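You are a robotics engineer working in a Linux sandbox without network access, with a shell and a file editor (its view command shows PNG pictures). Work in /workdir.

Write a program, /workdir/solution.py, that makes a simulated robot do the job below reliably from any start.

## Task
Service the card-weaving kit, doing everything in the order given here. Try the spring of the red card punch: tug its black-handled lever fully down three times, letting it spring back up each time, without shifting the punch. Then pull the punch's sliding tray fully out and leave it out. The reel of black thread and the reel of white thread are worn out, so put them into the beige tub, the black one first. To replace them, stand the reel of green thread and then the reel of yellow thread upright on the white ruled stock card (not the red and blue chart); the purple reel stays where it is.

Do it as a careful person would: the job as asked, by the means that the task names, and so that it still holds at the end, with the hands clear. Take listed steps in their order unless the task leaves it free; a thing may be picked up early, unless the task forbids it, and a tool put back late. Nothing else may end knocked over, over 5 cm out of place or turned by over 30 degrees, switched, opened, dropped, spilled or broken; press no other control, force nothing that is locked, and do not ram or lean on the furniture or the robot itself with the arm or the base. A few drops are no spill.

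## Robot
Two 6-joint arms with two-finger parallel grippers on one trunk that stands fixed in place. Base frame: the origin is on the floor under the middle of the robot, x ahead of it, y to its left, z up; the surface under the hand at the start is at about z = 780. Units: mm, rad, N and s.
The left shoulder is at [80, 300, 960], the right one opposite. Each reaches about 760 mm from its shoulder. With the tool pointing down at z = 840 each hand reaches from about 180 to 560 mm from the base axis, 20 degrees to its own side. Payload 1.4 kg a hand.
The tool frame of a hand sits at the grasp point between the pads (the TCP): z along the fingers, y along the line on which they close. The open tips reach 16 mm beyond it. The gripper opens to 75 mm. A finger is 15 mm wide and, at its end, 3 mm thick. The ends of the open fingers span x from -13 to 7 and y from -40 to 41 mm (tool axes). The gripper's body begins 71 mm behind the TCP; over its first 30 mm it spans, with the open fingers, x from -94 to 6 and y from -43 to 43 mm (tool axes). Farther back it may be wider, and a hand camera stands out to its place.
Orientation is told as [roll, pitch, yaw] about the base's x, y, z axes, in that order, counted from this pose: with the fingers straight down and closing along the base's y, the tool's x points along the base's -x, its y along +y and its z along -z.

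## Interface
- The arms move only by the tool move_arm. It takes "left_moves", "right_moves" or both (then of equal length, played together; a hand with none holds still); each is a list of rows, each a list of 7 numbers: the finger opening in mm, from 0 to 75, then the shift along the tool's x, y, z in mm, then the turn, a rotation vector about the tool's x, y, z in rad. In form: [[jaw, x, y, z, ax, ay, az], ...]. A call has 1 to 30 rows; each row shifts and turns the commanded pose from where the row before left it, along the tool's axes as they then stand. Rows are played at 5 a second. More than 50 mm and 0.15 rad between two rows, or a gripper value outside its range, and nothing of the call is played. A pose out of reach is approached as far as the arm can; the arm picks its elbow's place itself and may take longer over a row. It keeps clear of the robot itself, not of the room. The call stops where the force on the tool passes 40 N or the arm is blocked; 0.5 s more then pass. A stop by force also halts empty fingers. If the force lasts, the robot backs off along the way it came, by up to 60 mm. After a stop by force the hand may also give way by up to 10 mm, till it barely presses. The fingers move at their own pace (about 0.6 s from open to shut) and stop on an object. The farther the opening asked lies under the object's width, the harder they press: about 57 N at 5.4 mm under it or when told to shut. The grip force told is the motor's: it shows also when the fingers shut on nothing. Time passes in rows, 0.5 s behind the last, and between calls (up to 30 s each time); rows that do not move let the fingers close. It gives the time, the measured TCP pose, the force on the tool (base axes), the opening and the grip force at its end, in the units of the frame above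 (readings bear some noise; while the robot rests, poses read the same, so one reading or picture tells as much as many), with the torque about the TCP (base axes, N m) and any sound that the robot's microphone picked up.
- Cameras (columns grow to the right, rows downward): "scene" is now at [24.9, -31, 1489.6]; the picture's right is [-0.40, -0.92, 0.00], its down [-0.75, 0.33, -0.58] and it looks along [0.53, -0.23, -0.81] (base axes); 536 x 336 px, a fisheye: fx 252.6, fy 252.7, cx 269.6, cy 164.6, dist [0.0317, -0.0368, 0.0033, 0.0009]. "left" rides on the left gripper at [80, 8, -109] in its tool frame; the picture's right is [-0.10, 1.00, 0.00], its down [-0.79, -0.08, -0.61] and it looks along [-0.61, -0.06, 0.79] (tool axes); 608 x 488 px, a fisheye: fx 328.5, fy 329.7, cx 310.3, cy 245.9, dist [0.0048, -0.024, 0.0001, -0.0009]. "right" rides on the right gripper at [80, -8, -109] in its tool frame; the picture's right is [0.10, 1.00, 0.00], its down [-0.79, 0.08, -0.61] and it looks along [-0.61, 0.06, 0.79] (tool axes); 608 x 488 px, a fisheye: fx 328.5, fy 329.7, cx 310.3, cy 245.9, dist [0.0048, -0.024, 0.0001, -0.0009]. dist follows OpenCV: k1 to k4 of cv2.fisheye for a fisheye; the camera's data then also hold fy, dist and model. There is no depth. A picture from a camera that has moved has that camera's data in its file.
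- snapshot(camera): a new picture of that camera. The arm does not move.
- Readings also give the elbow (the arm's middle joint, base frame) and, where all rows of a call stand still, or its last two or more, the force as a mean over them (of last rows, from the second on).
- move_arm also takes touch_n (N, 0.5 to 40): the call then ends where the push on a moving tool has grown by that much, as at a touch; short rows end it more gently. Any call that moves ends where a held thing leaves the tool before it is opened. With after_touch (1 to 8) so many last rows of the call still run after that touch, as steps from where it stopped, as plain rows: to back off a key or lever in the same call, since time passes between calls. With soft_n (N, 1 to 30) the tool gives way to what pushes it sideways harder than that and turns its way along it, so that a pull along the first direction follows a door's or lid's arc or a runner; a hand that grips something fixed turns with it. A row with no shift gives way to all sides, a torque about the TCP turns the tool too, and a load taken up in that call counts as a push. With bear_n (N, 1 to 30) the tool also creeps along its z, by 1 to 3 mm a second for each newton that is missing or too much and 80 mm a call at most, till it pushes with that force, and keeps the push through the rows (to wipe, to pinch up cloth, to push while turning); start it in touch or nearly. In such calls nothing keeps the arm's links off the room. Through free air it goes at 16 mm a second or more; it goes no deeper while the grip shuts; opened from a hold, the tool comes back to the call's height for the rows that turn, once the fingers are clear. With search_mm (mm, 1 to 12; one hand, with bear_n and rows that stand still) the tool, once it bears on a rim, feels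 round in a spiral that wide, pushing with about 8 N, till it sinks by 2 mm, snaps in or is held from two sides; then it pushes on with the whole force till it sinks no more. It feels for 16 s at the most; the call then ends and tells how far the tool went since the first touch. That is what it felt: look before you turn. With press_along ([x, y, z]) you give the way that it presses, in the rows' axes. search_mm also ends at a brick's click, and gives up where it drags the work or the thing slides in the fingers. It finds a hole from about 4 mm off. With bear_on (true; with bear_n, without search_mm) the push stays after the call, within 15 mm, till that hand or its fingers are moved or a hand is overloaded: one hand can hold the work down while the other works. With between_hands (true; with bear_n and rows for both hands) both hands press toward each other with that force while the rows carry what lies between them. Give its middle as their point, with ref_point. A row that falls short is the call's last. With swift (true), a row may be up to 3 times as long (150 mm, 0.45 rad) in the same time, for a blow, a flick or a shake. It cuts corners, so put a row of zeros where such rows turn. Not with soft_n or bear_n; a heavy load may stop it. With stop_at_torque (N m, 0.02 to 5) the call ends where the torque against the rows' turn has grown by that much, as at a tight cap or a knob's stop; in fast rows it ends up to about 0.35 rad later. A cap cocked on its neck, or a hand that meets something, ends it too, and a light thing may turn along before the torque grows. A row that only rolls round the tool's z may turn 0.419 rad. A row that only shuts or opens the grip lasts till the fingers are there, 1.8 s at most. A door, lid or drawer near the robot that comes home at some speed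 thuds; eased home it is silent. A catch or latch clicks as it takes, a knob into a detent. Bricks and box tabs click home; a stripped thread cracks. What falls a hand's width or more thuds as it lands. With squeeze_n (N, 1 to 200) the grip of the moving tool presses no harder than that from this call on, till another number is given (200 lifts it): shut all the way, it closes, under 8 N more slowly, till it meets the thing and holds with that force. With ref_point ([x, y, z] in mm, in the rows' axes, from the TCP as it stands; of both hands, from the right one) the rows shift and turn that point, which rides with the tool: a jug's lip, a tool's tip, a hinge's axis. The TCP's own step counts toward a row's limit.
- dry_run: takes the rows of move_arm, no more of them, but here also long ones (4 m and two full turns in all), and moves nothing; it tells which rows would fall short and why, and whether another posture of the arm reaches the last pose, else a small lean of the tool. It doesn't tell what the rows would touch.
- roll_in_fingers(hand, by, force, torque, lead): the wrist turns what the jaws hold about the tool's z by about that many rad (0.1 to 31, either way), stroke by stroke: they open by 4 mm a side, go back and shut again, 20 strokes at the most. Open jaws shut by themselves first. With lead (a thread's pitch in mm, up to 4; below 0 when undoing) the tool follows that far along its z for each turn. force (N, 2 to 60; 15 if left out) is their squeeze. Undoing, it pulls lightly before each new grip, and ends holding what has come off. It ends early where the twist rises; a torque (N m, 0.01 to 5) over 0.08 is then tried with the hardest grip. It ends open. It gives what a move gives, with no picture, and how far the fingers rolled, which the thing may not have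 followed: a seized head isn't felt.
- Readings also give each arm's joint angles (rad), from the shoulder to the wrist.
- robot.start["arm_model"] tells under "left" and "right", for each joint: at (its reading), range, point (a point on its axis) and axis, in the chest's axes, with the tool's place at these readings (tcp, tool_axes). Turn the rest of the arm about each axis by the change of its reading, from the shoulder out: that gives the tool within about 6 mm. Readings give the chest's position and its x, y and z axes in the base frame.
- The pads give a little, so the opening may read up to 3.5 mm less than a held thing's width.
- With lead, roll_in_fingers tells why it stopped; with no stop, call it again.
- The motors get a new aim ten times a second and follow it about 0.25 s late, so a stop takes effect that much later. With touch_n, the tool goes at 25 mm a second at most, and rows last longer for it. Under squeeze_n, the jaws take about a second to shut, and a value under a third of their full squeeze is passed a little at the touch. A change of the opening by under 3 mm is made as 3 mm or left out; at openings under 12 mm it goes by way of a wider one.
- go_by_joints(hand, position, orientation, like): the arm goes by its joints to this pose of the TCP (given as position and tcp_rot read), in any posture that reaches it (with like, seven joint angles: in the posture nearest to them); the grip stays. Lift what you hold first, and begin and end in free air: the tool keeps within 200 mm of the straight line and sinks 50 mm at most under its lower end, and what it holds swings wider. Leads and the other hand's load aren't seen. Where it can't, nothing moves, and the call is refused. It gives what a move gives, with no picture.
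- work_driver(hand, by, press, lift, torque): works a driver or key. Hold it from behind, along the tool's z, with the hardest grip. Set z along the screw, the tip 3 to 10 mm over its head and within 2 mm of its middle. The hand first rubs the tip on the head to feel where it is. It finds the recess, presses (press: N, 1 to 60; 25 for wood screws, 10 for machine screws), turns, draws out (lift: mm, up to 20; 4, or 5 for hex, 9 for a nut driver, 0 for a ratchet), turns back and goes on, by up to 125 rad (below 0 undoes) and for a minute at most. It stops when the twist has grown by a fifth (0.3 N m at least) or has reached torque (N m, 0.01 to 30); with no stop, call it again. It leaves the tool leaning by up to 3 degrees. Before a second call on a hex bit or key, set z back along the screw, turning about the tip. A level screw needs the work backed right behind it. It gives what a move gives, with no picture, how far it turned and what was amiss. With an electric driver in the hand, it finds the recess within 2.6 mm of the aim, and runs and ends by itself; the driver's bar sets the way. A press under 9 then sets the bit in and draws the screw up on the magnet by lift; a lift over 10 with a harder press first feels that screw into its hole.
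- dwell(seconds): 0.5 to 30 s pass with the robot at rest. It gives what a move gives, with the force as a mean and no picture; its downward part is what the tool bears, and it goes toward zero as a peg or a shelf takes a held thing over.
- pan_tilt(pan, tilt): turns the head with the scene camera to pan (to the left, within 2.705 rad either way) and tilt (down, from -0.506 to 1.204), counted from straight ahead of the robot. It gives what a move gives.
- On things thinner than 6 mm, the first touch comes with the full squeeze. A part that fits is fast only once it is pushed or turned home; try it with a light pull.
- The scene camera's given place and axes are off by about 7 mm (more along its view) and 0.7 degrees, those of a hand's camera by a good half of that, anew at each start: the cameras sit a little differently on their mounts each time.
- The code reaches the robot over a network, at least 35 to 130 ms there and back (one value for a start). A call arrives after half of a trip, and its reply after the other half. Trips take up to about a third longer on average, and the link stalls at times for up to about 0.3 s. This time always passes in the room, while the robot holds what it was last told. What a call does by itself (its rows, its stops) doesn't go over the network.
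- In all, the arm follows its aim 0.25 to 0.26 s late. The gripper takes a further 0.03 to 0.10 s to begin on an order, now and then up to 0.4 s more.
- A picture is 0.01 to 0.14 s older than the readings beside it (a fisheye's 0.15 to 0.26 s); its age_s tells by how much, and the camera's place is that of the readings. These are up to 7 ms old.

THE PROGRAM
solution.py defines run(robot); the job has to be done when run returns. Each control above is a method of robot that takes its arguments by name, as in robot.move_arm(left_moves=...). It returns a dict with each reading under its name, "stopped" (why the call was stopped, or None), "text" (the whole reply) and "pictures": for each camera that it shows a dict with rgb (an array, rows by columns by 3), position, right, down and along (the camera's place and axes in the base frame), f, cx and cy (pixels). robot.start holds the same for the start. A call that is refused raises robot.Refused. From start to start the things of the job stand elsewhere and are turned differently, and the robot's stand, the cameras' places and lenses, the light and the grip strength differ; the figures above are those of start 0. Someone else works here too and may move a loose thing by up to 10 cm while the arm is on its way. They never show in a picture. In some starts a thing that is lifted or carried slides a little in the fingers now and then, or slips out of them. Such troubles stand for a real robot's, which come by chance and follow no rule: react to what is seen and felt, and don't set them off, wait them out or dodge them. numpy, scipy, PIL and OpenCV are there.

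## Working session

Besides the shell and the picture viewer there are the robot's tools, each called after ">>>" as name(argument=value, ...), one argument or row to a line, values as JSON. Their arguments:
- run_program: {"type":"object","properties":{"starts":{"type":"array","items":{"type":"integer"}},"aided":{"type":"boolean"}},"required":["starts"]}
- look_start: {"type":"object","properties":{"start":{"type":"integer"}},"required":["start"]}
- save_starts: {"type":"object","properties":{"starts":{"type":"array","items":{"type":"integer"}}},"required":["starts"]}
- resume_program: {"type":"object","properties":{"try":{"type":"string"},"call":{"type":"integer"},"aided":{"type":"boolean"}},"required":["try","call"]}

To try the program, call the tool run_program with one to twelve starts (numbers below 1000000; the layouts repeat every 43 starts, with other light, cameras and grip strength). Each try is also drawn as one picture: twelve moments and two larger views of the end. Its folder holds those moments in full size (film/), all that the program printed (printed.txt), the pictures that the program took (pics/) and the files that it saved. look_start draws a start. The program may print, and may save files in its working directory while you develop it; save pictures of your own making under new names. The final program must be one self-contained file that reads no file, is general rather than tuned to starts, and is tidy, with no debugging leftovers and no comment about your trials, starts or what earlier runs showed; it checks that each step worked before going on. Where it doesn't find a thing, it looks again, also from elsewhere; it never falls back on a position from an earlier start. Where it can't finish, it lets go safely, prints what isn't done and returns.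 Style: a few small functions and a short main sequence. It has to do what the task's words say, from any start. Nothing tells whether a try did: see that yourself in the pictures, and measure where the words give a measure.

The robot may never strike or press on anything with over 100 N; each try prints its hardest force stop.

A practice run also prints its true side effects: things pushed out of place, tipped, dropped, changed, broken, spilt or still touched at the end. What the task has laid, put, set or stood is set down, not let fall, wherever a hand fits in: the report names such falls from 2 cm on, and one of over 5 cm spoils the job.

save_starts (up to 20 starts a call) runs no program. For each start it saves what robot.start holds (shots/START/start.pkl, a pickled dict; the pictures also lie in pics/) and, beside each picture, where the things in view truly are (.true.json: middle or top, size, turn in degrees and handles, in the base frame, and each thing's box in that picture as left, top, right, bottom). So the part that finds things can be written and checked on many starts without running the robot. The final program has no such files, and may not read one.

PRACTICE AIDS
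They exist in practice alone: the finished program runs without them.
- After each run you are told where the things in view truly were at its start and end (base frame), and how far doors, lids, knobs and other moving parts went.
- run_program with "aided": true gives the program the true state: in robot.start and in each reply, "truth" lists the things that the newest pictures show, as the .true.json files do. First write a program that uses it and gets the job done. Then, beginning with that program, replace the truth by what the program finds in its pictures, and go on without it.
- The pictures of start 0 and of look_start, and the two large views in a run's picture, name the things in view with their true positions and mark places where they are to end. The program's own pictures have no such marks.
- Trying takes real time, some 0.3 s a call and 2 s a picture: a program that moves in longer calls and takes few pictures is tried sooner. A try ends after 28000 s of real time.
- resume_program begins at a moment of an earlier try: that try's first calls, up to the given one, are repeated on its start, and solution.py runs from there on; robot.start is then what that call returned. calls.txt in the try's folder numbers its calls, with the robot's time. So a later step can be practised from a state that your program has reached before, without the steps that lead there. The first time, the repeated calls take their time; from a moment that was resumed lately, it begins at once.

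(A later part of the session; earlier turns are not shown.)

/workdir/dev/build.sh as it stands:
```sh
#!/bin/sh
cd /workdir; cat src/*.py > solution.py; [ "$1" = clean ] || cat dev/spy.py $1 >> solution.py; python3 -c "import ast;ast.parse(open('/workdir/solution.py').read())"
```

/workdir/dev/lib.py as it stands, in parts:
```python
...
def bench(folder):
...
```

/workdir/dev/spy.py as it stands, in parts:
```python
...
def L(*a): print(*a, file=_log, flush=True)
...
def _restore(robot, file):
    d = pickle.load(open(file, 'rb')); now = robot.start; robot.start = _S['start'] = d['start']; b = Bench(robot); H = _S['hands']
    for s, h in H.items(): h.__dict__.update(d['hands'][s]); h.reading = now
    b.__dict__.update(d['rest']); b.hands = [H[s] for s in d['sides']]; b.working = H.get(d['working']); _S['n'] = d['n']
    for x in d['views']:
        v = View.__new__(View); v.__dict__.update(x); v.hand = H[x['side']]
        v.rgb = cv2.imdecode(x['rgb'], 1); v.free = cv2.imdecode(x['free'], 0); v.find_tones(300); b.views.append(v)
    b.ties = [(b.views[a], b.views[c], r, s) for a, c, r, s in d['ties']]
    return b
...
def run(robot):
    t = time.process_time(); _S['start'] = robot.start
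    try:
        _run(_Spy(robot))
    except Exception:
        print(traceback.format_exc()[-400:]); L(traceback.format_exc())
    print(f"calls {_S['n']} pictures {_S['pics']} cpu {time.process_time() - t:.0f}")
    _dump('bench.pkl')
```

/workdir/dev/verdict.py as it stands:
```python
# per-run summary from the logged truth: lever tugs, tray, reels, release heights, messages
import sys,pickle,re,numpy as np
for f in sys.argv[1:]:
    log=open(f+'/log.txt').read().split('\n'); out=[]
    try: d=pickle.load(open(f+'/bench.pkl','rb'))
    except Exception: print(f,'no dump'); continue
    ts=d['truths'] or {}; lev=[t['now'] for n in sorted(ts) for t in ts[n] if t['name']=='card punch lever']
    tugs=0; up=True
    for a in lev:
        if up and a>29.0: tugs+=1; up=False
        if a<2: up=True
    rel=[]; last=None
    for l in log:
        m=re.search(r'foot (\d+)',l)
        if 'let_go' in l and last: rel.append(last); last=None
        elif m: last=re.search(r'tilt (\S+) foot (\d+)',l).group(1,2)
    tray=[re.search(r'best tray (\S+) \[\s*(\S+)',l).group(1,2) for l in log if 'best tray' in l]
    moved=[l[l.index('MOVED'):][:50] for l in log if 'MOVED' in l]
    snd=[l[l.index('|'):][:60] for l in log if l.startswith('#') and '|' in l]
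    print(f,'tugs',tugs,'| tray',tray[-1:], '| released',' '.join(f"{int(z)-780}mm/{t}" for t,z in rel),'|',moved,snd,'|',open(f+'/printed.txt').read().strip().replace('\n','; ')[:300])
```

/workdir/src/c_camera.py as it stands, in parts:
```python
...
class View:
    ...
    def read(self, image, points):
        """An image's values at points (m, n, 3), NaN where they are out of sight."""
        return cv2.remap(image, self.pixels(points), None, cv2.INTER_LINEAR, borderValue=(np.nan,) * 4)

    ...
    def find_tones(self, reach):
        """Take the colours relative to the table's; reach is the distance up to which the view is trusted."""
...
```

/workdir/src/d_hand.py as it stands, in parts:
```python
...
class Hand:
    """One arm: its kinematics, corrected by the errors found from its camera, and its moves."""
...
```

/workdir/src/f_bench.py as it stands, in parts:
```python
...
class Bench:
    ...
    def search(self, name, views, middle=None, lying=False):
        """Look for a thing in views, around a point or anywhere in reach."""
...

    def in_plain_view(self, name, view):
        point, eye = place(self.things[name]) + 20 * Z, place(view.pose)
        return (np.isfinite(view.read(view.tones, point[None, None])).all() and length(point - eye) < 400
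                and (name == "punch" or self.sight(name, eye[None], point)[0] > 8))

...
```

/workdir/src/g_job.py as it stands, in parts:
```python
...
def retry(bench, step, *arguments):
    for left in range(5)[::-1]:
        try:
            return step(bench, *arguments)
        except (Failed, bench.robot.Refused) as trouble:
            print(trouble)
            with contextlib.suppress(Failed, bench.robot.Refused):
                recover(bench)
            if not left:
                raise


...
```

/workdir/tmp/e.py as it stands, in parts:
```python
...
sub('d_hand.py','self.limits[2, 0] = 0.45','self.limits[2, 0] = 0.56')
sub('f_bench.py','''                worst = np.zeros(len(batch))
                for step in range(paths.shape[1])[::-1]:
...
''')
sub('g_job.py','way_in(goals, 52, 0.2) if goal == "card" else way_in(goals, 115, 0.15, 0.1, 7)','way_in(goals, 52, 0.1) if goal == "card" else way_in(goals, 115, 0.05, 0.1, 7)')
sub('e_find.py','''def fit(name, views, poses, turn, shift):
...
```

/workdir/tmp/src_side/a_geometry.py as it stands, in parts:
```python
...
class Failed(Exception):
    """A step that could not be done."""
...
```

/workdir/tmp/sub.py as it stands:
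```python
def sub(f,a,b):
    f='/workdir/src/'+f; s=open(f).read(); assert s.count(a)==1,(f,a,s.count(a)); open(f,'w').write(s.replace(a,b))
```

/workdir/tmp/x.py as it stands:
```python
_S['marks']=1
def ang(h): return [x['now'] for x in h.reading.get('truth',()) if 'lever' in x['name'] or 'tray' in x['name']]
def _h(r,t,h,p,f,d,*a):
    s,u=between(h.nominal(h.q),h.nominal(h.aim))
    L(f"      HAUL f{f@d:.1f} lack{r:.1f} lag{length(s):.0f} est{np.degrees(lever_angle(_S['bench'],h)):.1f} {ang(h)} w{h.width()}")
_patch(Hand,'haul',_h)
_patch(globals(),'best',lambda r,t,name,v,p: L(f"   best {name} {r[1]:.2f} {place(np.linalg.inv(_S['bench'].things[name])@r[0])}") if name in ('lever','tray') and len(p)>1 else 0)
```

>>> run_program(
  starts=[43,44,45,46,48,49,50,51],
  aided=true,
)

```text
start 43: the program did not end by itself; ended at 422 s after 233 calls; force stops 0; side effects: none; picture: runs/047_start43/film.png
truly, at the start (base frame, mm): card punch lever middle [667.0, 60.0, 932.0], turned to -0.0 degrees (shut 0.0, open 36.0); card punch tray middle [659.0, 60.0, 801.0], slid to 0.0 (shut 0.0, open 120.0); thread spool middle [590.0, -154.0, 805.0], turned -90.0 degrees; waste tub middle [609.0, -359.0, 828.0], turned -3.0 degrees; thread spool middle [590.0, -186.0, 805.0], turned -90.0 degrees; thread spool middle [414.0, -112.0, 801.0], turned -168.0 degrees; pasteboard stock card middle [479.0, -236.0, 780.0], turned -92.0 degrees; thread spool middle [387.0, -155.0, 801.0], turned -90.0 degrees; ink pad middle [470.0, 450.0, 788.0], turned -90.0 degrees; thread spool middle [480.0, -470.0, 801.0], turned -90.0 degrees; sponge middle [600.0, 300.0, 796.0]; bead dish middle [590.0, -170.0, 796.0], turned -90.0 degrees; rubber stamp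 middle [630.0, 470.0, 819.0], turned -90.0 degrees; threading chart middle [733.0, -280.0, 780.0], its own corners [[677.0, -190.0, 780.0], [671.0, -365.0, 780.0], [789.0, -370.0, 780.0], [795.0, -194.0, 780.0]], 100% lying open; green card blank middle [740.0, 375.0, 780.0], turned -95.0 degrees; card punch middle [630.0, 60.0, 827.0], turned -90.0 degrees
truly, at the end (base frame, mm): card punch lever middle [667.0, 60.0, 932.0], turned to -0.0 degrees (shut 0.0, open 36.0); card punch tray middle [539.0, 60.0, 801.0], slid to 120.0 (shut 0.0, open 120.0); waste tub middle [609.0, -359.0, 828.0], turned -3.0 degrees; thread spool middle [590.0, -186.0, 805.0], turned -89.0 degrees; thread spool middle [414.0, -112.0, 801.0], turned -168.0 degrees; pasteboard stock card middle [479.0, -236.0, 780.0], turned -92.0 degrees; thread spool middle [387.0, -155.0, 801.0], turned -90.0 degrees; bead dish middle [590.0, -170.0, 796.0], turned -89.0 degrees; threading chart middle [733.0, -280.0, 780.0], its own corners [[677.0, -190.0, 780.0], [671.0, -365.0, 780.0], [789.0, -370.0, 780.0], [795.0, -194.0, 780.0]], 100% lying open; lace bobbin bag middle [779.0, -133.0, 789.0], turned -90.0 degrees; blue card blank middle [560.0, 60.0, 800.0], turned -90.0 degrees; ink pad middle [470.0, 450.0, 788.0], turned -90.0 degrees; card punch middle [630.0, 60.0, 827.0], turned -90.0 degrees; drop spindle middle [870.0, -121.0, 796.0], turned -13.0 degrees; thread spool middle [480.0, -470.0, 801.0], turned -90.0 degrees; weaving card middle [849.0, -329.0, 789.0], turned -83.0 degrees
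truly, parts that move: card punch lever turns from 0 (shut) to 36 (open) degrees: -0 at the start, -0 to 29.4 on the way, -0 at the end; card punch tray slides from 0 (shut) to 120 (open) mm: 0 at the start, 0 to 120 on the way, 120 at the end; card punch ram slides from 0 (shut) to 10 (open) mm: -0 at the start, -0 to 8 on the way, -0 at the end; bead box lid turns from 0 (shut) to 170 (open) degrees: -0 at the start, -0 to -0 on the way, -0 at the end

start 44: the program ran to its end; ended at 719 s after 361 calls; force stops 0; side effects: none; picture: runs/047_start44/film.png
truly, at the start (base frame, mm): card punch lever middle [617.0, 210.0, 932.0], turned to -0.0 degrees (shut 0.0, open 36.0); card punch tray middle [609.0, 210.0, 801.0], slid to 0.0 (shut 0.0, open 120.0); thread spool middle [540.0, -4.0, 805.0], turned -90.0 degrees; waste tub middle [533.0, -165.0, 828.0], turned 112.0 degrees; thread spool middle [540.0, -36.0, 805.0], turned -90.0 degrees; thread spool middle [343.0, -11.0, 801.0], turned 29.0 degrees; pasteboard stock card middle [400.0, -10.0, 780.0], turned -90.0 degrees; thread spool middle [356.0, -104.0, 801.0], turned 165.0 degrees; thread spool middle [430.0, -320.0, 801.0], turned -90.0 degrees; sponge middle [550.0, 450.0, 796.0]; card punch middle [580.0, 210.0, 827.0], turned -90.0 degrees; card punch ram middle [679.0, 210.0, 839.0], slid to -0.0 (shut 0.0, open 10.0); ink pad middle [420.0, 600.0, 788.0], turned -90.0 degrees; bead dish middle [540.0, -20.0, 796.0], turned -90.0 degrees; bead box lid middle [721.0, -327.0, 805.0], turned to -0.0 degrees (shut 0.0, open 170.0); red bead box middle [721.0, -330.0, 792.0], turned -91.0 degrees
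truly, at the end (base frame, mm): card punch lever middle [617.0, 210.0, 932.0], turned to -0.0 degrees (shut 0.0, open 36.0); card punch tray middle [489.0, 210.0, 801.0], slid to 120.0 (shut 0.0, open 120.0); thread spool middle [544.0, -135.0, 805.0], turned -111.0 degrees; waste tub middle [533.0, -165.0, 828.0], turned 112.0 degrees; thread spool middle [559.0, -181.0, 805.0], turned 161.0 degrees; thread spool middle [401.0, -38.0, 802.0], turned 20.0 degrees; pasteboard stock card middle [400.0, -10.0, 780.0], turned -90.0 degrees; thread spool middle [401.0, 23.0, 802.0], turned 176.0 degrees; thread spool middle [430.0, -320.0, 801.0], turned -90.0 degrees; ink pad middle [420.0, 600.0, 788.0], turned -90.0 degrees; sponge middle [550.0, 450.0, 796.0]; blue card blank middle [510.0, 210.0, 800.0], turned -90.0 degrees; rubber stamp middle [580.0, 620.0, 819.0], turned -90.0 degrees; card punch middle [580.0, 210.0, 827.0], turned -90.0 degrees
truly, parts that move: card punch lever turns from 0 (shut) to 36 (open) degrees: -0 at the start, -0 to 29.4 on the way, -0 at the end; card punch tray slides from 0 (shut) to 120 (open) mm: 0 at the start, 0 to 120 on the way, 120 at the end; card punch ram slides from 0 (shut) to 10 (open) mm: -0 at the start, -0 to 8 on the way, -0 at the end; bead box lid turns from 0 (shut) to 170 (open) degrees: -0 at the start, -0 to -0 on the way, -0 at the end
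calls 361 pictures 53 cpu 193

start 45: the program did not end by itself; ended at 333 s after 200 calls; force stops 0; side effects: reel black is still touched; picture: runs/047_start45/film.png
truly, at the start (base frame, mm): card punch lever middle [717.0, 110.0, 932.0], turned to -0.0 degrees (shut 0.0, open 36.0); card punch tray middle [709.0, 110.0, 801.0], slid to 0.0 (shut 0.0, open 120.0); thread spool middle [640.0, -104.0, 805.0], turned -90.0 degrees; waste tub middle [646.0, -348.0, 828.0], turned -30.0 degrees; thread spool middle [640.0, -136.0, 805.0], turned -90.0 degrees; thread spool middle [614.0, -18.0, 801.0], turned 39.0 degrees; pasteboard stock card middle [472.0, -129.0, 780.0], turned -173.0 degrees; thread spool middle [517.0, -258.0, 801.0], turned 79.0 degrees; thread spool middle [530.0, -420.0, 801.0], turned -90.0 degrees; ink pad middle [520.0, 500.0, 788.0], turned -90.0 degrees; sponge middle [650.0, 350.0, 796.0]; bead dish middle [640.0, -120.0, 796.0], turned -90.0 degrees; rubber stamp middle [680.0, 520.0, 819.0], turned -90.0 degrees; card punch middle [680.0, 110.0, 827.0], turned -90.0 degrees; threading chart middle [783.0, -230.0, 780.0], its own corners [[727.0, -140.0, 780.0], [721.0, -315.0, 780.0], [839.0, -320.0, 780.0], [845.0, -144.0, 780.0]], 100% lying open; green card blank middle [790.0, 425.0, 780.0], turned -95.0 degrees
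truly, at the end (base frame, mm): card punch lever middle [717.0, 110.0, 932.0], turned to -0.0 degrees (shut 0.0, open 36.0); card punch tray middle [589.0, 110.0, 801.0], slid to 120.0 (shut 0.0, open 120.0); thread spool middle [634.0, -105.0, 859.0], turned -94.0 degrees; waste tub middle [646.0, -348.0, 828.0], turned -30.0 degrees; thread spool middle [640.0, -136.0, 805.0], turned -90.0 degrees; thread spool middle [614.0, -18.0, 801.0], turned 39.0 degrees; pasteboard stock card middle [472.0, -129.0, 780.0], turned -173.0 degrees; thread spool middle [517.0, -258.0, 801.0], turned 79.0 degrees; bead dish middle [640.0, -120.0, 796.0], turned -90.0 degrees; threading chart middle [783.0, -230.0, 780.0], its own corners [[727.0, -140.0, 780.0], [721.0, -315.0, 780.0], [839.0, -320.0, 780.0], [845.0, -144.0, 780.0]], 100% lying open; lace bobbin bag middle [829.0, -83.0, 789.0], turned -90.0 degrees; blue card blank middle [610.0, 110.0, 800.0], turned -90.0 degrees; card punch middle [680.0, 110.0, 827.0], turned -90.0 degrees; card punch ram middle [779.0, 110.0, 839.0], slid to -0.0 (shut 0.0, open 10.0); drop spindle middle [920.0, -71.0, 796.0], turned -13.0 degrees; ink pad middle [520.0, 500.0, 788.0], turned -90.0 degrees
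truly, parts that move: card punch lever turns from 0 (shut) to 36 (open) degrees: -0 at the start, -0 to 29.4 on the way, -0 at the end; card punch tray slides from 0 (shut) to 120 (open) mm: 0 at the start, 0 to 120 on the way, 120 at the end; card punch ram slides from 0 (shut) to 10 (open) mm: -0 at the start, -0 to 8 on the way, -0 at the end; bead box lid turns from 0 (shut) to 170 (open) degrees: -0 at the start, -0 to -0 on the way, -0 at the end

start 46: the program ran to its end; ended at 725 s after 364 calls; force stops 0; side effects: none; picture: runs/047_start46/film.png
truly, at the start (base frame, mm): card punch lever middle [617.0, 110.0, 932.0], turned to -0.0 degrees (shut 0.0, open 36.0); card punch tray middle [609.0, 110.0, 801.0], slid to 0.0 (shut 0.0, open 120.0); thread spool middle [540.0, -104.0, 805.0], turned -90.0 degrees; waste tub middle [588.0, -263.0, 828.0], turned -85.0 degrees; thread spool middle [540.0, -136.0, 805.0], turned -90.0 degrees; thread spool middle [342.0, -46.0, 801.0], turned 175.0 degrees; pasteboard stock card middle [378.0, -107.0, 780.0], turned -173.0 degrees; thread spool middle [487.0, -236.0, 801.0], turned 22.0 degrees; thread spool middle [430.0, -420.0, 801.0], turned -90.0 degrees; sponge middle [550.0, 350.0, 796.0]; ink pad middle [420.0, 500.0, 788.0], turned -90.0 degrees; bead dish middle [540.0, -120.0, 796.0], turned -90.0 degrees; rubber stamp middle [580.0, 520.0, 819.0], turned -90.0 degrees; card punch middle [580.0, 110.0, 827.0], turned -90.0 degrees; threading chart middle [683.0, -230.0, 780.0], its own corners [[627.0, -140.0, 780.0], [621.0, -315.0, 780.0], [739.0, -320.0, 780.0], [745.0, -144.0, 780.0]], 100% lying open; green card blank middle [690.0, 425.0, 780.0], turned -95.0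 degrees
truly, at the end (base frame, mm): card punch lever middle [617.0, 110.0, 932.0], turned to -0.0 degrees (shut 0.0, open 36.0); card punch tray middle [489.0, 110.0, 801.0], slid to 119.9 (shut 0.0, open 120.0); thread spool middle [613.0, -278.0, 806.0], turned 172.0 degrees; waste tub middle [591.0, -263.0, 828.0], turned -83.0 degrees; thread spool middle [351.0, -109.0, 802.0], turned 165.0 degrees; pasteboard stock card middle [378.0, -107.0, 780.0], turned -173.0 degrees; thread spool middle [407.0, -101.0, 802.0], turned 51.0 degrees; thread spool middle [430.0, -420.0, 801.0], turned -90.0 degrees; ink pad middle [420.0, 500.0, 788.0], turned -90.0 degrees; sponge middle [550.0, 350.0, 796.0]; rubber stamp middle [580.0, 520.0, 819.0], turned -90.0 degrees; blue card blank middle [510.0, 110.0, 800.0], turned -90.0 degrees; bead dish middle [539.0, -121.0, 796.0], turned -91.0 degrees
truly, parts that move: card punch lever turns from 0 (shut) to 36 (open) degrees: -0 at the start, -0 to 29.4 on the way, -0 at the end; card punch tray slides from 0 (shut) to 120 (open) mm: 0 at the start, 0 to 120 on the way, 119.9 at the end; card punch ram slides from 0 (shut) to 10 (open) mm: -0 at the start, -0 to 8 on the way, -0 at the end; bead box lid turns from 0 (shut) to 170 (open) degrees: -0 at the start, -0 to -0 on the way, -0 at the end
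calls 364 pictures 54 cpu 194

start 48: the program did not end by itself; ended at 269 s after 160 calls; force stops 0; side effects: punch tray is still touched; picture: runs/047_start48/film.png
truly, at the start (base frame, mm): card punch lever middle [717.0, 60.0, 932.0], turned to -0.0 degrees (shut 0.0, open 36.0); card punch tray middle [709.0, 60.0, 801.0], slid to 0.0 (shut 0.0, open 120.0); thread spool middle [640.0, -154.0, 805.0], turned -90.0 degrees; waste tub middle [671.0, -307.0, 828.0], turned -77.0 degrees; thread spool middle [640.0, -186.0, 805.0], turned -90.0 degrees; thread spool middle [492.0, 10.0, 801.0], turned 34.0 degrees; pasteboard stock card middle [464.0, -180.0, 780.0], turned 67.0 degrees; thread spool middle [561.0, -181.0, 801.0], turned -124.0 degrees; ink pad middle [520.0, 450.0, 788.0], turned -90.0 degrees; thread spool middle [530.0, -470.0, 801.0], turned -90.0 degrees; sponge middle [650.0, 300.0, 796.0]; bead dish middle [640.0, -170.0, 796.0], turned -90.0 degrees; rubber stamp middle [680.0, 470.0, 819.0], turned -90.0 degrees; threading chart middle [783.0, -280.0, 780.0], its own corners [[727.0, -190.0, 780.0], [721.0, -365.0, 780.0], [839.0, -370.0, 780.0], [845.0, -194.0, 780.0]], 100% lying open; card punch middle [680.0, 60.0, 827.0], turned -90.0 degrees; green card blank middle [790.0, 375.0, 780.0], turned -95.0 degrees
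truly, at the end (base frame, mm): card punch lever middle [717.0, 60.0, 932.0], turned to -0.0 degrees (shut 0.0, open 36.0); card punch tray middle [709.0, 60.0, 801.0], slid to 0.1 (shut 0.0, open 120.0); thread spool middle [640.0, -154.0, 805.0], turned -90.0 degrees; waste tub middle [671.0, -307.0, 828.0], turned -77.0 degrees; thread spool middle [640.0, -186.0, 805.0], turned -90.0 degrees; thread spool middle [492.0, 10.0, 801.0], turned 34.0 degrees; pasteboard stock card middle [464.0, -180.0, 780.0], turned 67.0 degrees; thread spool middle [561.0, -181.0, 801.0], turned -124.0 degrees; card punch middle [680.0, 60.0, 827.0], turned -90.0 degrees; card punch ram middle [779.0, 60.0, 839.0], slid to -0.0 (shut 0.0, open 10.0); bead dish middle [640.0, -170.0, 796.0], turned -90.0 degrees; sponge middle [650.0, 300.0, 796.0]; lace bobbin bag middle [829.0, -133.0, 789.0], turned -90.0 degrees; pliers middle [892.0, 253.0, 788.0], turned 10.0 degrees; thread spool middle [530.0, -470.0, 801.0], turned -90.0 degrees; green card blank middle [790.0, 375.0, 780.0], turned -95.0 degrees
truly, parts that move: card punch lever turns from 0 (shut) to 36 (open) degrees: -0 at the start, -0 to 29.4 on the way, -0 at the end; card punch tray slides from 0 (shut) to 120 (open) mm: 0 at the start, 0 to 0.1 on the way, 0.1 at the end; bead box lid turns from 0 (shut) to 170 (open) degrees: -0 at the start, -0 to -0 on the way, -0 at the end; card punch ram slides from 0 (shut) to 10 (open) mm: -0 at the start, -0 to 8 on the way, -0 at the end

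start 49: the simulator could not run this start; take another

start 50: the program ran to its end; ended at 760 s after 373 calls; force stops 0; side effects: none; picture: runs/047_start50/film.png
truly, at the start (base frame, mm): card punch lever middle [667.0, 110.0, 932.0], turned to -0.0 degrees (shut 0.0, open 36.0); card punch tray middle [659.0, 110.0, 801.0], slid to 0.0 (shut 0.0, open 120.0); thread spool middle [590.0, -104.0, 805.0], turned -90.0 degrees; waste tub middle [614.0, -379.0, 828.0], turned 73.0 degrees; thread spool middle [590.0, -136.0, 805.0], turned -90.0 degrees; thread spool middle [583.0, -9.0, 801.0], turned 60.0 degrees; pasteboard stock card middle [443.0, -124.0, 780.0], turned 42.0 degrees; thread spool middle [390.0, -274.0, 801.0], turned 94.0 degrees; thread spool middle [480.0, -420.0, 801.0], turned -90.0 degrees; ink pad middle [470.0, 500.0, 788.0], turned -90.0 degrees; sponge middle [600.0, 350.0, 796.0]; bead dish middle [590.0, -120.0, 796.0], turned -90.0 degrees; rubber stamp middle [630.0, 520.0, 819.0], turned -90.0 degrees; card punch middle [630.0, 110.0, 827.0], turned -90.0 degrees; threading chart middle [733.0, -230.0, 780.0], its own corners [[677.0, -140.0, 780.0], [671.0, -315.0, 780.0], [789.0, -320.0, 780.0], [795.0, -144.0, 780.0]], 100% lying open; green card blank middle [740.0, 425.0, 780.0], turned -95.0 degrees
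truly, at the end (base frame, mm): card punch lever middle [667.0, 110.0, 932.0], turned to -0.0 degrees (shut 0.0, open 36.0); card punch tray middle [539.0, 110.0, 801.0], slid to 120.0 (shut 0.0, open 120.0); waste tub middle [615.0, -379.0, 828.0], turned 73.0 degrees; thread spool middle [635.0, -397.0, 805.0], turned 174.0 degrees; thread spool middle [429.0, -140.0, 802.0], turned 50.0 degrees; pasteboard stock card middle [443.0, -124.0, 780.0], turned 42.0 degrees; thread spool middle [468.0, -101.0, 802.0], turned 125.0 degrees; thread spool middle [480.0, -420.0, 801.0], turned -90.0 degrees; ink pad middle [470.0, 500.0, 788.0], turned -90.0 degrees; sponge middle [600.0, 350.0, 796.0]; rubber stamp middle [630.0, 520.0, 819.0], turned -90.0 degrees; blue card blank middle [560.0, 110.0, 800.0], turned -90.0 degrees
truly, parts that move: card punch lever turns from 0 (shut) to 36 (open) degrees: -0 at the start, -0 to 29.4 on the way, -0 at the end; card punch tray slides from 0 (shut) to 120 (open) mm: 0 at the start, 0 to 120 on the way, 120 at the end; card punch ram slides from 0 (shut) to 10 (open) mm: -0 at the start, -0 to 8 on the way, -0 at the end; bead box lid turns from 0 (shut) to 170 (open) degrees: -0 at the start, -0 to -0 on the way, -0 at the end
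calls 373 pictures 53 cpu 189

start 51: the simulator could not run this start; take another
```

```bash
cd /workdir; python3 - <<'P'
import sys; sys.path.insert(0,'tmp')
from sub import sub
sub('f_bench.py','''    def in_plain_view(self''','''    def forget(self):
        """Free the memory of the views so far; only their grain is still of use."""
        for view in self.views:
            view.tones = view.matches = None

    def in_plain_view(self''')
sub('g_job.py','''    for left in range(5)[::-1]:
        try:
''','''    for left in range(5)[::-1]:
        bench.forget()
        try:
''')
s=open('dev/spy.py').read()
s=s.replace('''cpu {time.process_time() - t:.0f}")''','''cpu {time.process_time() - t:.0f} MB {__import__('resource').getrusage(0).ru_maxrss // 1024}")''')
s=s.replace("v.free = cv2.imdecode(x['free'], 0); v.find_tones(300); b.views.append(v)","v.free = cv2.imdecode(x['free'], 0); b.views.append(v)")
open('dev/spy.py','w').write(s)
P
dev/build.sh tmp/x.py; rm -rf runs/047_start{43,45,48,49,51} runs/045* runs/046* runs/043*
```

```text
(no output)
```

>>> run_program(
  starts=[43,45,48,49,51],
  aided=true,
)

```text
start 43: the program ran to its end; ended at 652 s after 374 calls; force stops 0; side effects: none; picture: runs/048_start43/film.png
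truly, at the start (base frame, mm): card punch lever middle [667.0, 60.0, 932.0], turned to -0.0 degrees (shut 0.0, open 36.0); card punch tray middle [659.0, 60.0, 801.0], slid to 0.0 (shut 0.0, open 120.0); thread spool middle [590.0, -154.0, 805.0], turned -90.0 degrees; waste tub middle [609.0, -359.0, 828.0], turned -3.0 degrees; thread spool middle [590.0, -186.0, 805.0], turned -90.0 degrees; thread spool middle [414.0, -112.0, 801.0], turned -168.0 degrees; pasteboard stock card middle [479.0, -236.0, 780.0], turned -92.0 degrees; thread spool middle [387.0, -155.0, 801.0], turned -90.0 degrees; ink pad middle [470.0, 450.0, 788.0], turned -90.0 degrees; thread spool middle [480.0, -470.0, 801.0], turned -90.0 degrees; sponge middle [600.0, 300.0, 796.0]; bead dish middle [590.0, -170.0, 796.0], turned -90.0 degrees; rubber stamp middle [630.0, 470.0, 819.0], turned -90.0 degrees; threading chart middle [733.0, -280.0, 780.0], its own corners [[677.0, -190.0, 780.0], [671.0, -365.0, 780.0], [789.0, -370.0, 780.0], [795.0, -194.0, 780.0]], 100% lying open; green card blank middle [740.0, 375.0, 780.0], turned -95.0 degrees; card punch middle [630.0, 60.0, 827.0], turned -90.0 degrees
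truly, at the end (base frame, mm): card punch lever middle [667.0, 60.0, 932.0], turned to -0.0 degrees (shut 0.0, open 36.0); card punch tray middle [539.0, 60.0, 801.0], slid to 120.0 (shut 0.0, open 120.0); thread spool middle [632.0, -375.0, 805.0], turned 158.0 degrees; waste tub middle [609.0, -359.0, 828.0], turned -3.0 degrees; thread spool middle [604.0, -332.0, 805.0], turned -151.0 degrees; thread spool middle [483.0, -207.0, 802.0], turned 172.0 degrees; pasteboard stock card middle [479.0, -236.0, 780.0], turned -92.0 degrees; thread spool middle [476.0, -265.0, 802.0], turned -110.0 degrees; ink pad middle [470.0, 450.0, 788.0], turned -90.0 degrees; thread spool middle [480.0, -470.0, 801.0], turned -90.0 degrees; sponge middle [600.0, 300.0, 796.0]; rubber stamp middle [630.0, 470.0, 819.0], turned -90.0 degrees; bead dish middle [588.0, -173.0, 796.0], turned -92.0 degrees
truly, parts that move: card punch lever turns from 0 (shut) to 36 (open) degrees: -0 at the start, -0 to 29.4 on the way, -0 at the end; card punch tray slides from 0 (shut) to 120 (open) mm: 0 at the start, 0 to 120 on the way, 120 at the end; card punch ram slides from 0 (shut) to 10 (open) mm: -0 at the start, -0 to 8 on the way, -0 at the end; bead box lid turns from 0 (shut) to 170 (open) degrees: -0 at the start, -0 to -0 on the way, -0 at the end
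calls 374 pictures 54 cpu 82 MB 452

start 45: the program ran to its end; ended at 656 s after 369 calls; force stops 0; side effects: none; picture: runs/048_start45/film.png
truly, at the start (base frame, mm): card punch lever middle [717.0, 110.0, 932.0], turned to -0.0 degrees (shut 0.0, open 36.0); card punch tray middle [709.0, 110.0, 801.0], slid to 0.0 (shut 0.0, open 120.0); thread spool middle [640.0, -104.0, 805.0], turned -90.0 degrees; waste tub middle [646.0, -348.0, 828.0], turned -30.0 degrees; thread spool middle [640.0, -136.0, 805.0], turned -90.0 degrees; thread spool middle [614.0, -18.0, 801.0], turned 39.0 degrees; pasteboard stock card middle [472.0, -129.0, 780.0], turned -173.0 degrees; thread spool middle [517.0, -258.0, 801.0], turned 79.0 degrees; thread spool middle [530.0, -420.0, 801.0], turned -90.0 degrees; ink pad middle [520.0, 500.0, 788.0], turned -90.0 degrees; sponge middle [650.0, 350.0, 796.0]; bead dish middle [640.0, -120.0, 796.0], turned -90.0 degrees; rubber stamp middle [680.0, 520.0, 819.0], turned -90.0 degrees; card punch middle [680.0, 110.0, 827.0], turned -90.0 degrees; threading chart middle [783.0, -230.0, 780.0], its own corners [[727.0, -140.0, 780.0], [721.0, -315.0, 780.0], [839.0, -320.0, 780.0], [845.0, -144.0, 780.0]], 100% lying open; green card blank middle [790.0, 425.0, 780.0], turned -95.0 degrees
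truly, at the end (base frame, mm): card punch lever middle [717.0, 110.0, 932.0], turned to -0.0 degrees (shut 0.0, open 36.0); card punch tray middle [589.0, 110.0, 801.0], slid to 120.0 (shut 0.0, open 120.0); thread spool middle [664.0, -358.0, 805.0], turned 167.0 degrees; waste tub middle [646.0, -348.0, 828.0], turned -30.0 degrees; thread spool middle [447.0, -137.0, 802.0], turned 20.0 degrees; pasteboard stock card middle [472.0, -129.0, 780.0], turned -173.0 degrees; thread spool middle [501.0, -124.0, 802.0], turned 90.0 degrees; thread spool middle [530.0, -420.0, 801.0], turned -90.0 degrees; ink pad middle [520.0, 500.0, 788.0], turned -90.0 degrees; sponge middle [650.0, 350.0, 796.0]; rubber stamp middle [680.0, 520.0, 819.0], turned -90.0 degrees
truly, parts that move: card punch lever turns from 0 (shut) to 36 (open) degrees: -0 at the start, -0 to 29.4 on the way, -0 at the end; card punch tray slides from 0 (shut) to 120 (open) mm: 0 at the start, 0 to 120 on the way, 120 at the end; card punch ram slides from 0 (shut) to 10 (open) mm: -0 at the start, -0 to 8 on the way, -0 at the end; bead box lid turns from 0 (shut) to 170 (open) degrees: -0 at the start, -0 to -0 on the way, -0 at the end
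calls 369 pictures 53 cpu 81 MB 450

start 48: the program ran to its end; ended at 653 s after 376 calls; force stops 0; side effects: none; picture: runs/048_start48/film.png
truly, at the start (base frame, mm): card punch lever middle [717.0, 60.0, 932.0], turned to -0.0 degrees (shut 0.0, open 36.0); card punch tray middle [709.0, 60.0, 801.0], slid to 0.0 (shut 0.0, open 120.0); thread spool middle [640.0, -154.0, 805.0], turned -90.0 degrees; waste tub middle [671.0, -307.0, 828.0], turned -77.0 degrees; thread spool middle [640.0, -186.0, 805.0], turned -90.0 degrees; thread spool middle [492.0, 10.0, 801.0], turned 34.0 degrees; pasteboard stock card middle [464.0, -180.0, 780.0], turned 67.0 degrees; thread spool middle [561.0, -181.0, 801.0], turned -124.0 degrees; ink pad middle [520.0, 450.0, 788.0], turned -90.0 degrees; thread spool middle [530.0, -470.0, 801.0], turned -90.0 degrees; sponge middle [650.0, 300.0, 796.0]; bead dish middle [640.0, -170.0, 796.0], turned -90.0 degrees; rubber stamp middle [680.0, 470.0, 819.0], turned -90.0 degrees; threading chart middle [783.0, -280.0, 780.0], its own corners [[727.0, -190.0, 780.0], [721.0, -365.0, 780.0], [839.0, -370.0, 780.0], [845.0, -194.0, 780.0]], 100% lying open; card punch middle [680.0, 60.0, 827.0], turned -90.0 degrees; green card blank middle [790.0, 375.0, 780.0], turned -95.0 degrees
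truly, at the end (base frame, mm): card punch lever middle [717.0, 60.0, 932.0], turned to -0.0 degrees (shut 0.0, open 36.0); card punch tray middle [589.0, 60.0, 801.0], slid to 120.0 (shut 0.0, open 120.0); waste tub middle [671.0, -307.0, 828.0], turned -77.0 degrees; thread spool middle [694.0, -318.0, 805.0], turned -154.0 degrees; thread spool middle [454.0, -205.0, 802.0], turned 4.0 degrees; pasteboard stock card middle [464.0, -180.0, 780.0], turned 67.0 degrees; thread spool middle [478.0, -149.0, 802.0], turned -115.0 degrees; ink pad middle [520.0, 450.0, 788.0], turned -90.0 degrees; thread spool middle [530.0, -470.0, 801.0], turned -90.0 degrees; sponge middle [650.0, 300.0, 796.0]; rubber stamp middle [680.0, 470.0, 819.0], turned -90.0 degrees
truly, parts that move: card punch lever turns from 0 (shut) to 36 (open) degrees: -0 at the start, -0 to 29.4 on the way, -0 at the end; card punch tray slides from 0 (shut) to 120 (open) mm: 0 at the start, 0 to 120 on the way, 120 at the end; bead box lid turns from 0 (shut) to 170 (open) degrees: -0 at the start, -0 to -0 on the way, -0 at the end; card punch ram slides from 0 (shut) to 10 (open) mm: -0 at the start, -0 to 8 on the way, -0 at the end
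calls 376 pictures 54 cpu 91 MB 493

start 49: the program ran to its end; ended at 638 s after 376 calls; force stops 0; side effects: none; picture: runs/048_start49/film.png
truly, at the start (base frame, mm): card punch lever middle [717.0, 160.0, 932.0], turned to -0.0 degrees (shut 0.0, open 36.0); card punch tray middle [709.0, 160.0, 801.0], slid to 0.0 (shut 0.0, open 120.0); thread spool middle [640.0, -54.0, 805.0], turned -90.0 degrees; waste tub middle [529.0, -247.0, 828.0], turned 8.0 degrees; thread spool middle [640.0, -86.0, 805.0], turned -90.0 degrees; thread spool middle [466.0, 96.0, 801.0], turned -169.0 degrees; pasteboard stock card middle [485.0, -30.0, 780.0], turned -34.0 degrees; thread spool middle [497.0, -143.0, 801.0], turned 133.0 degrees; thread spool middle [530.0, -370.0, 801.0], turned -90.0 degrees; sponge middle [650.0, 400.0, 796.0]; ink pad middle [520.0, 550.0, 788.0], turned -90.0 degrees; bead dish middle [640.0, -70.0, 796.0], turned -90.0 degrees; card punch middle [680.0, 160.0, 827.0], turned -90.0 degrees; rubber stamp middle [680.0, 570.0, 819.0], turned -90.0 degrees; card punch ram middle [779.0, 160.0, 839.0], slid to -0.0 (shut 0.0, open 10.0); threading chart middle [783.0, -180.0, 780.0], its own corners [[727.0, -90.0, 780.0], [721.0, -265.0, 780.0], [839.0, -270.0, 780.0], [845.0, -94.0, 780.0]], 100% lying open
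truly, at the end (base frame, mm): card punch lever middle [717.0, 160.0, 932.0], turned to -0.0 degrees (shut 0.0, open 36.0); card punch tray middle [589.0, 160.0, 801.0], slid to 120.0 (shut 0.0, open 120.0); thread spool middle [531.0, -213.0, 805.0], turned -138.0 degrees; waste tub middle [530.0, -247.0, 828.0], turned 8.0 degrees; thread spool middle [563.0, -255.0, 805.0], turned -167.0 degrees; thread spool middle [464.0, -14.0, 802.0], turned -176.0 degrees; pasteboard stock card middle [485.0, -30.0, 780.0], turned -34.0 degrees; thread spool middle [510.0, -43.0, 802.0], turned 82.0 degrees; thread spool middle [530.0, -370.0, 801.0], turned -90.0 degrees; ink pad middle [520.0, 550.0, 788.0], turned -90.0 degrees; sponge middle [650.0, 400.0, 796.0]; blue card blank middle [610.0, 160.0, 800.0], turned -90.0 degrees
truly, parts that move: card punch lever turns from 0 (shut) to 36 (open) degrees: -0 at the start, -0 to 29.4 on the way, -0 at the end; card punch tray slides from 0 (shut) to 120 (open) mm: 0 at the start, 0 to 120 on the way, 120 at the end; card punch ram slides from 0 (shut) to 10 (open) mm: -0 at the start, -0 to 8 on the way, -0 at the end; bead box lid turns from 0 (shut) to 170 (open) degrees: -0 at the start, -0 to -0 on the way, -0 at the end
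calls 376 pictures 53 cpu 75 MB 436

start 51: the program ran to its end; ended at 662 s after 390 calls; force stops 0; side effects: none; picture: runs/048_start51/film.png
truly, at the start (base frame, mm): card punch lever middle [667.0, 110.0, 932.0], turned to -0.0 degrees (shut 0.0, open 36.0); card punch tray middle [659.0, 110.0, 801.0], slid to 0.0 (shut 0.0, open 120.0); thread spool middle [590.0, -104.0, 805.0], turned -90.0 degrees; waste tub middle [531.0, -308.0, 828.0], turned -98.0 degrees; thread spool middle [590.0, -136.0, 805.0], turned -90.0 degrees; thread spool middle [495.0, 5.0, 801.0], turned -61.0 degrees; pasteboard stock card middle [450.0, -110.0, 780.0], turned -90.0 degrees; thread spool middle [445.0, -197.0, 801.0], turned 178.0 degrees; thread spool middle [480.0, -420.0, 801.0], turned -90.0 degrees; sponge middle [600.0, 350.0, 796.0]; ink pad middle [470.0, 500.0, 788.0], turned -90.0 degrees; bead dish middle [590.0, -120.0, 796.0], turned -90.0 degrees; rubber stamp middle [630.0, 520.0, 819.0], turned -90.0 degrees; card punch middle [630.0, 110.0, 827.0], turned -90.0 degrees; threading chart middle [733.0, -230.0, 780.0], its own corners [[677.0, -140.0, 780.0], [671.0, -315.0, 780.0], [789.0, -320.0, 780.0], [795.0, -144.0, 780.0]], 100% lying open; green card blank middle [740.0, 425.0, 780.0], turned -95.0 degrees
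truly, at the end (base frame, mm): card punch lever middle [667.0, 110.0, 932.0], turned to -0.0 degrees (shut 0.0, open 36.0); card punch tray middle [539.0, 110.0, 801.0], slid to 120.0 (shut 0.0, open 120.0); thread spool middle [558.0, -318.0, 805.0], turned 158.0 degrees; waste tub middle [531.0, -308.0, 828.0], turned -98.0 degrees; thread spool middle [526.0, -280.0, 805.0], turned -174.0 degrees; thread spool middle [458.0, -76.0, 802.0], turned -62.0 degrees; pasteboard stock card middle [450.0, -110.0, 780.0], turned -90.0 degrees; thread spool middle [451.0, -139.0, 802.0], turned -172.0 degrees; thread spool middle [480.0, -420.0, 801.0], turned -90.0 degrees; ink pad middle [470.0, 500.0, 788.0], turned -90.0 degrees; sponge middle [600.0, 350.0, 796.0]; rubber stamp middle [630.0, 520.0, 819.0], turned -90.0 degrees; blue card blank middle [560.0, 110.0, 800.0], turned -90.0 degrees
truly, parts that move: card punch lever turns from 0 (shut) to 36 (open) degrees: -0 at the start, -0 to 29.4 on the way, -0 at the end; card punch tray slides from 0 (shut) to 120 (open) mm: 0 at the start, 0 to 120 on the way, 120 at the end; card punch ram slides from 0 (shut) to 10 (open) mm: -0 at the start, -0 to 8 on the way, -0 at the end; bead box lid turns from 0 (shut) to 170 (open) degrees: -0 at the start, -0 to -0 on the way, -0 at the end
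calls 390 pictures 55 cpu 81 MB 465
```

```bash
cd /workdir; python3 dev/verdict.py runs/048_*; cat > dev/slips.py <<'P'
import sys,re,numpy as np
for f in sys.argv[1:]:
    groups=[];prev=-9
    for l in open(f+'/log.txt'):
        m=re.search(r'^#(\d+).* w(\S+) g(\S+).* in hand \[(.*?)\] tilt (\S+)/(\d+)',l)
        if m:
            if int(m[1])>prev+6: groups.append([])
            prev=int(m[1]); groups[-1].append([*map(float,m[4].split()),float(m[5])-float(m[6]),float(m[2])])
    print(f[5:],' '.join(str(np.round(np.ptp(g,axis=0)).astype(int)) for g in groups))
P
python3 dev/slips.py runs/04[478]_* runs/041* runs/038*
```

```text
runs/048_start43 tugs 3 | tray [('0.73', '-0.')] | released 4mm/14/13 17mm/17/17 1mm/0/0 1mm/1/0 | ['MOVED bead dish [-2. -2.  0.] in hand [0.6 0.2 1.7'] [] | calls 374 pictures 54 cpu 82 MB 452
runs/048_start45 tugs 3 | tray [('0.69', '2.')] | released 10mm/12/10 33mm/22/17 1mm/1/1 1mm/1/0 | [] [] | calls 369 pictures 53 cpu 81 MB 450
runs/048_start48 tugs 3 | tray [('0.69', '1.')] | released 31mm/38/38 22mm/13/13 1mm/0/0 1mm/0/1 | [] [] | calls 376 pictures 54 cpu 91 MB 493
runs/048_start49 tugs 3 | tray [('0.71', '2.')] | released 5mm/21/19 7mm/20/25 1mm/0/1 1mm/0/0 | [] [] | calls 376 pictures 53 cpu 75 MB 436
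runs/048_start51 tugs 3 | tray [('0.68', '1.')] | released 7mm/10/10 8mm/17/17 1mm/0/2 1mm/0/0 | [] [] | calls 390 pictures 55 cpu 81 MB 465
044_start19 [3 3 3 2 0] [2 4 4 1 0] [2 2 1 0 0] [2 2 1 1 0]
044_start20 [11  6  5 12  0] [3 3 2 1 0] [3 4 2 1 0] [2 3 3 2 0]
044_start4 [5 4 2 1 0] [4 3 2 1 0] [2 3 2 0 0] [2 2 1 0 0]
047_start44 [4 4 3 1 0] [3 2 2 2 0] [2 3 2 1 0] [2 4 2 1 0]
047_start46 [3 8 3 1 0] [2 5 3 2 0] [2 3 1 1 0] [1 2 1 1 0]
047_start50 [6 3 3 2 0] [5 5 3 1 0] [1 3 2 2 0] [3 2 2 2 0]
048_start43 [7 9 2 2 0] [8 3 2 0 0] [1 5 2 0 0] [1 4 1 1 0]
048_start45 [5 7 4 3 0] [5 5 2 5 0] [3 6 3 2 0] [2 3 1 1 0]
048_start48 [4 3 3 7 0] [6 7 4 1 0] [4 3 1 2 0] [2 2 1 2 0]
048_start49 [6 5 4 2 0] [ 8  4  3 11  0] [2 2 2 1 0] [3 2 2 2 0]
048_start51 [6 8 1 1 0] [3 4 2 1 0] [2 2 2 3 0] [2 3 2 1 0]
041_start12 [5 8 4 2 0] [4 6 4 1 0] [2 2 2 1 0] [2 2 2 1 0]
041_start20 [ 3  8  2 11  0] [2 5 3 1 0] [4 4 2 3 0] [2 3 3 7 0]
038_start20 [ 9 12  5 20  0] [6 8 6 1 0] [3 4 3 1 0] [5 6 3 2 0]
038_start24 [10  8  6 11  0] [5 6 3 1 0] [4 2 2 2 0] [1 4 2 1 0]
```

```bash
cd /workdir; cat > tmp/drop.py <<'P'
_S['marks']=1; _S['dropped']={}; _play0=Hand.play; _dice=[]
def _drop(self, path, **o):
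    if not _dice: _dice.append(np.random.default_rng(int(abs(_S['start']['right_position'][0]*1000+_S['start']['left_position'][1]*77))))
    if self.held and not o:
        left=_S['dropped'][self.held]=_S['dropped'].get(self.held,int(_dice[0].integers(3,7)))-1
        if left==0:
            k=int(_dice[0].integers(len(path)//2,len(path)+1)); L('== DROP',self.held)
            _play0(self,path[:k]); self.jaw=40; _play0(self,[path[min(k+i,len(path)-1)] for i in range(2)]); self.jaw=0; _play0(self,[self.aim]*4)
            raise Failed('emulated slip of '+self.held)
    _play0(self,path,**o)
Hand.play=_drop
P
dev/build.sh tmp/drop.py
```

```text
(no output)
```

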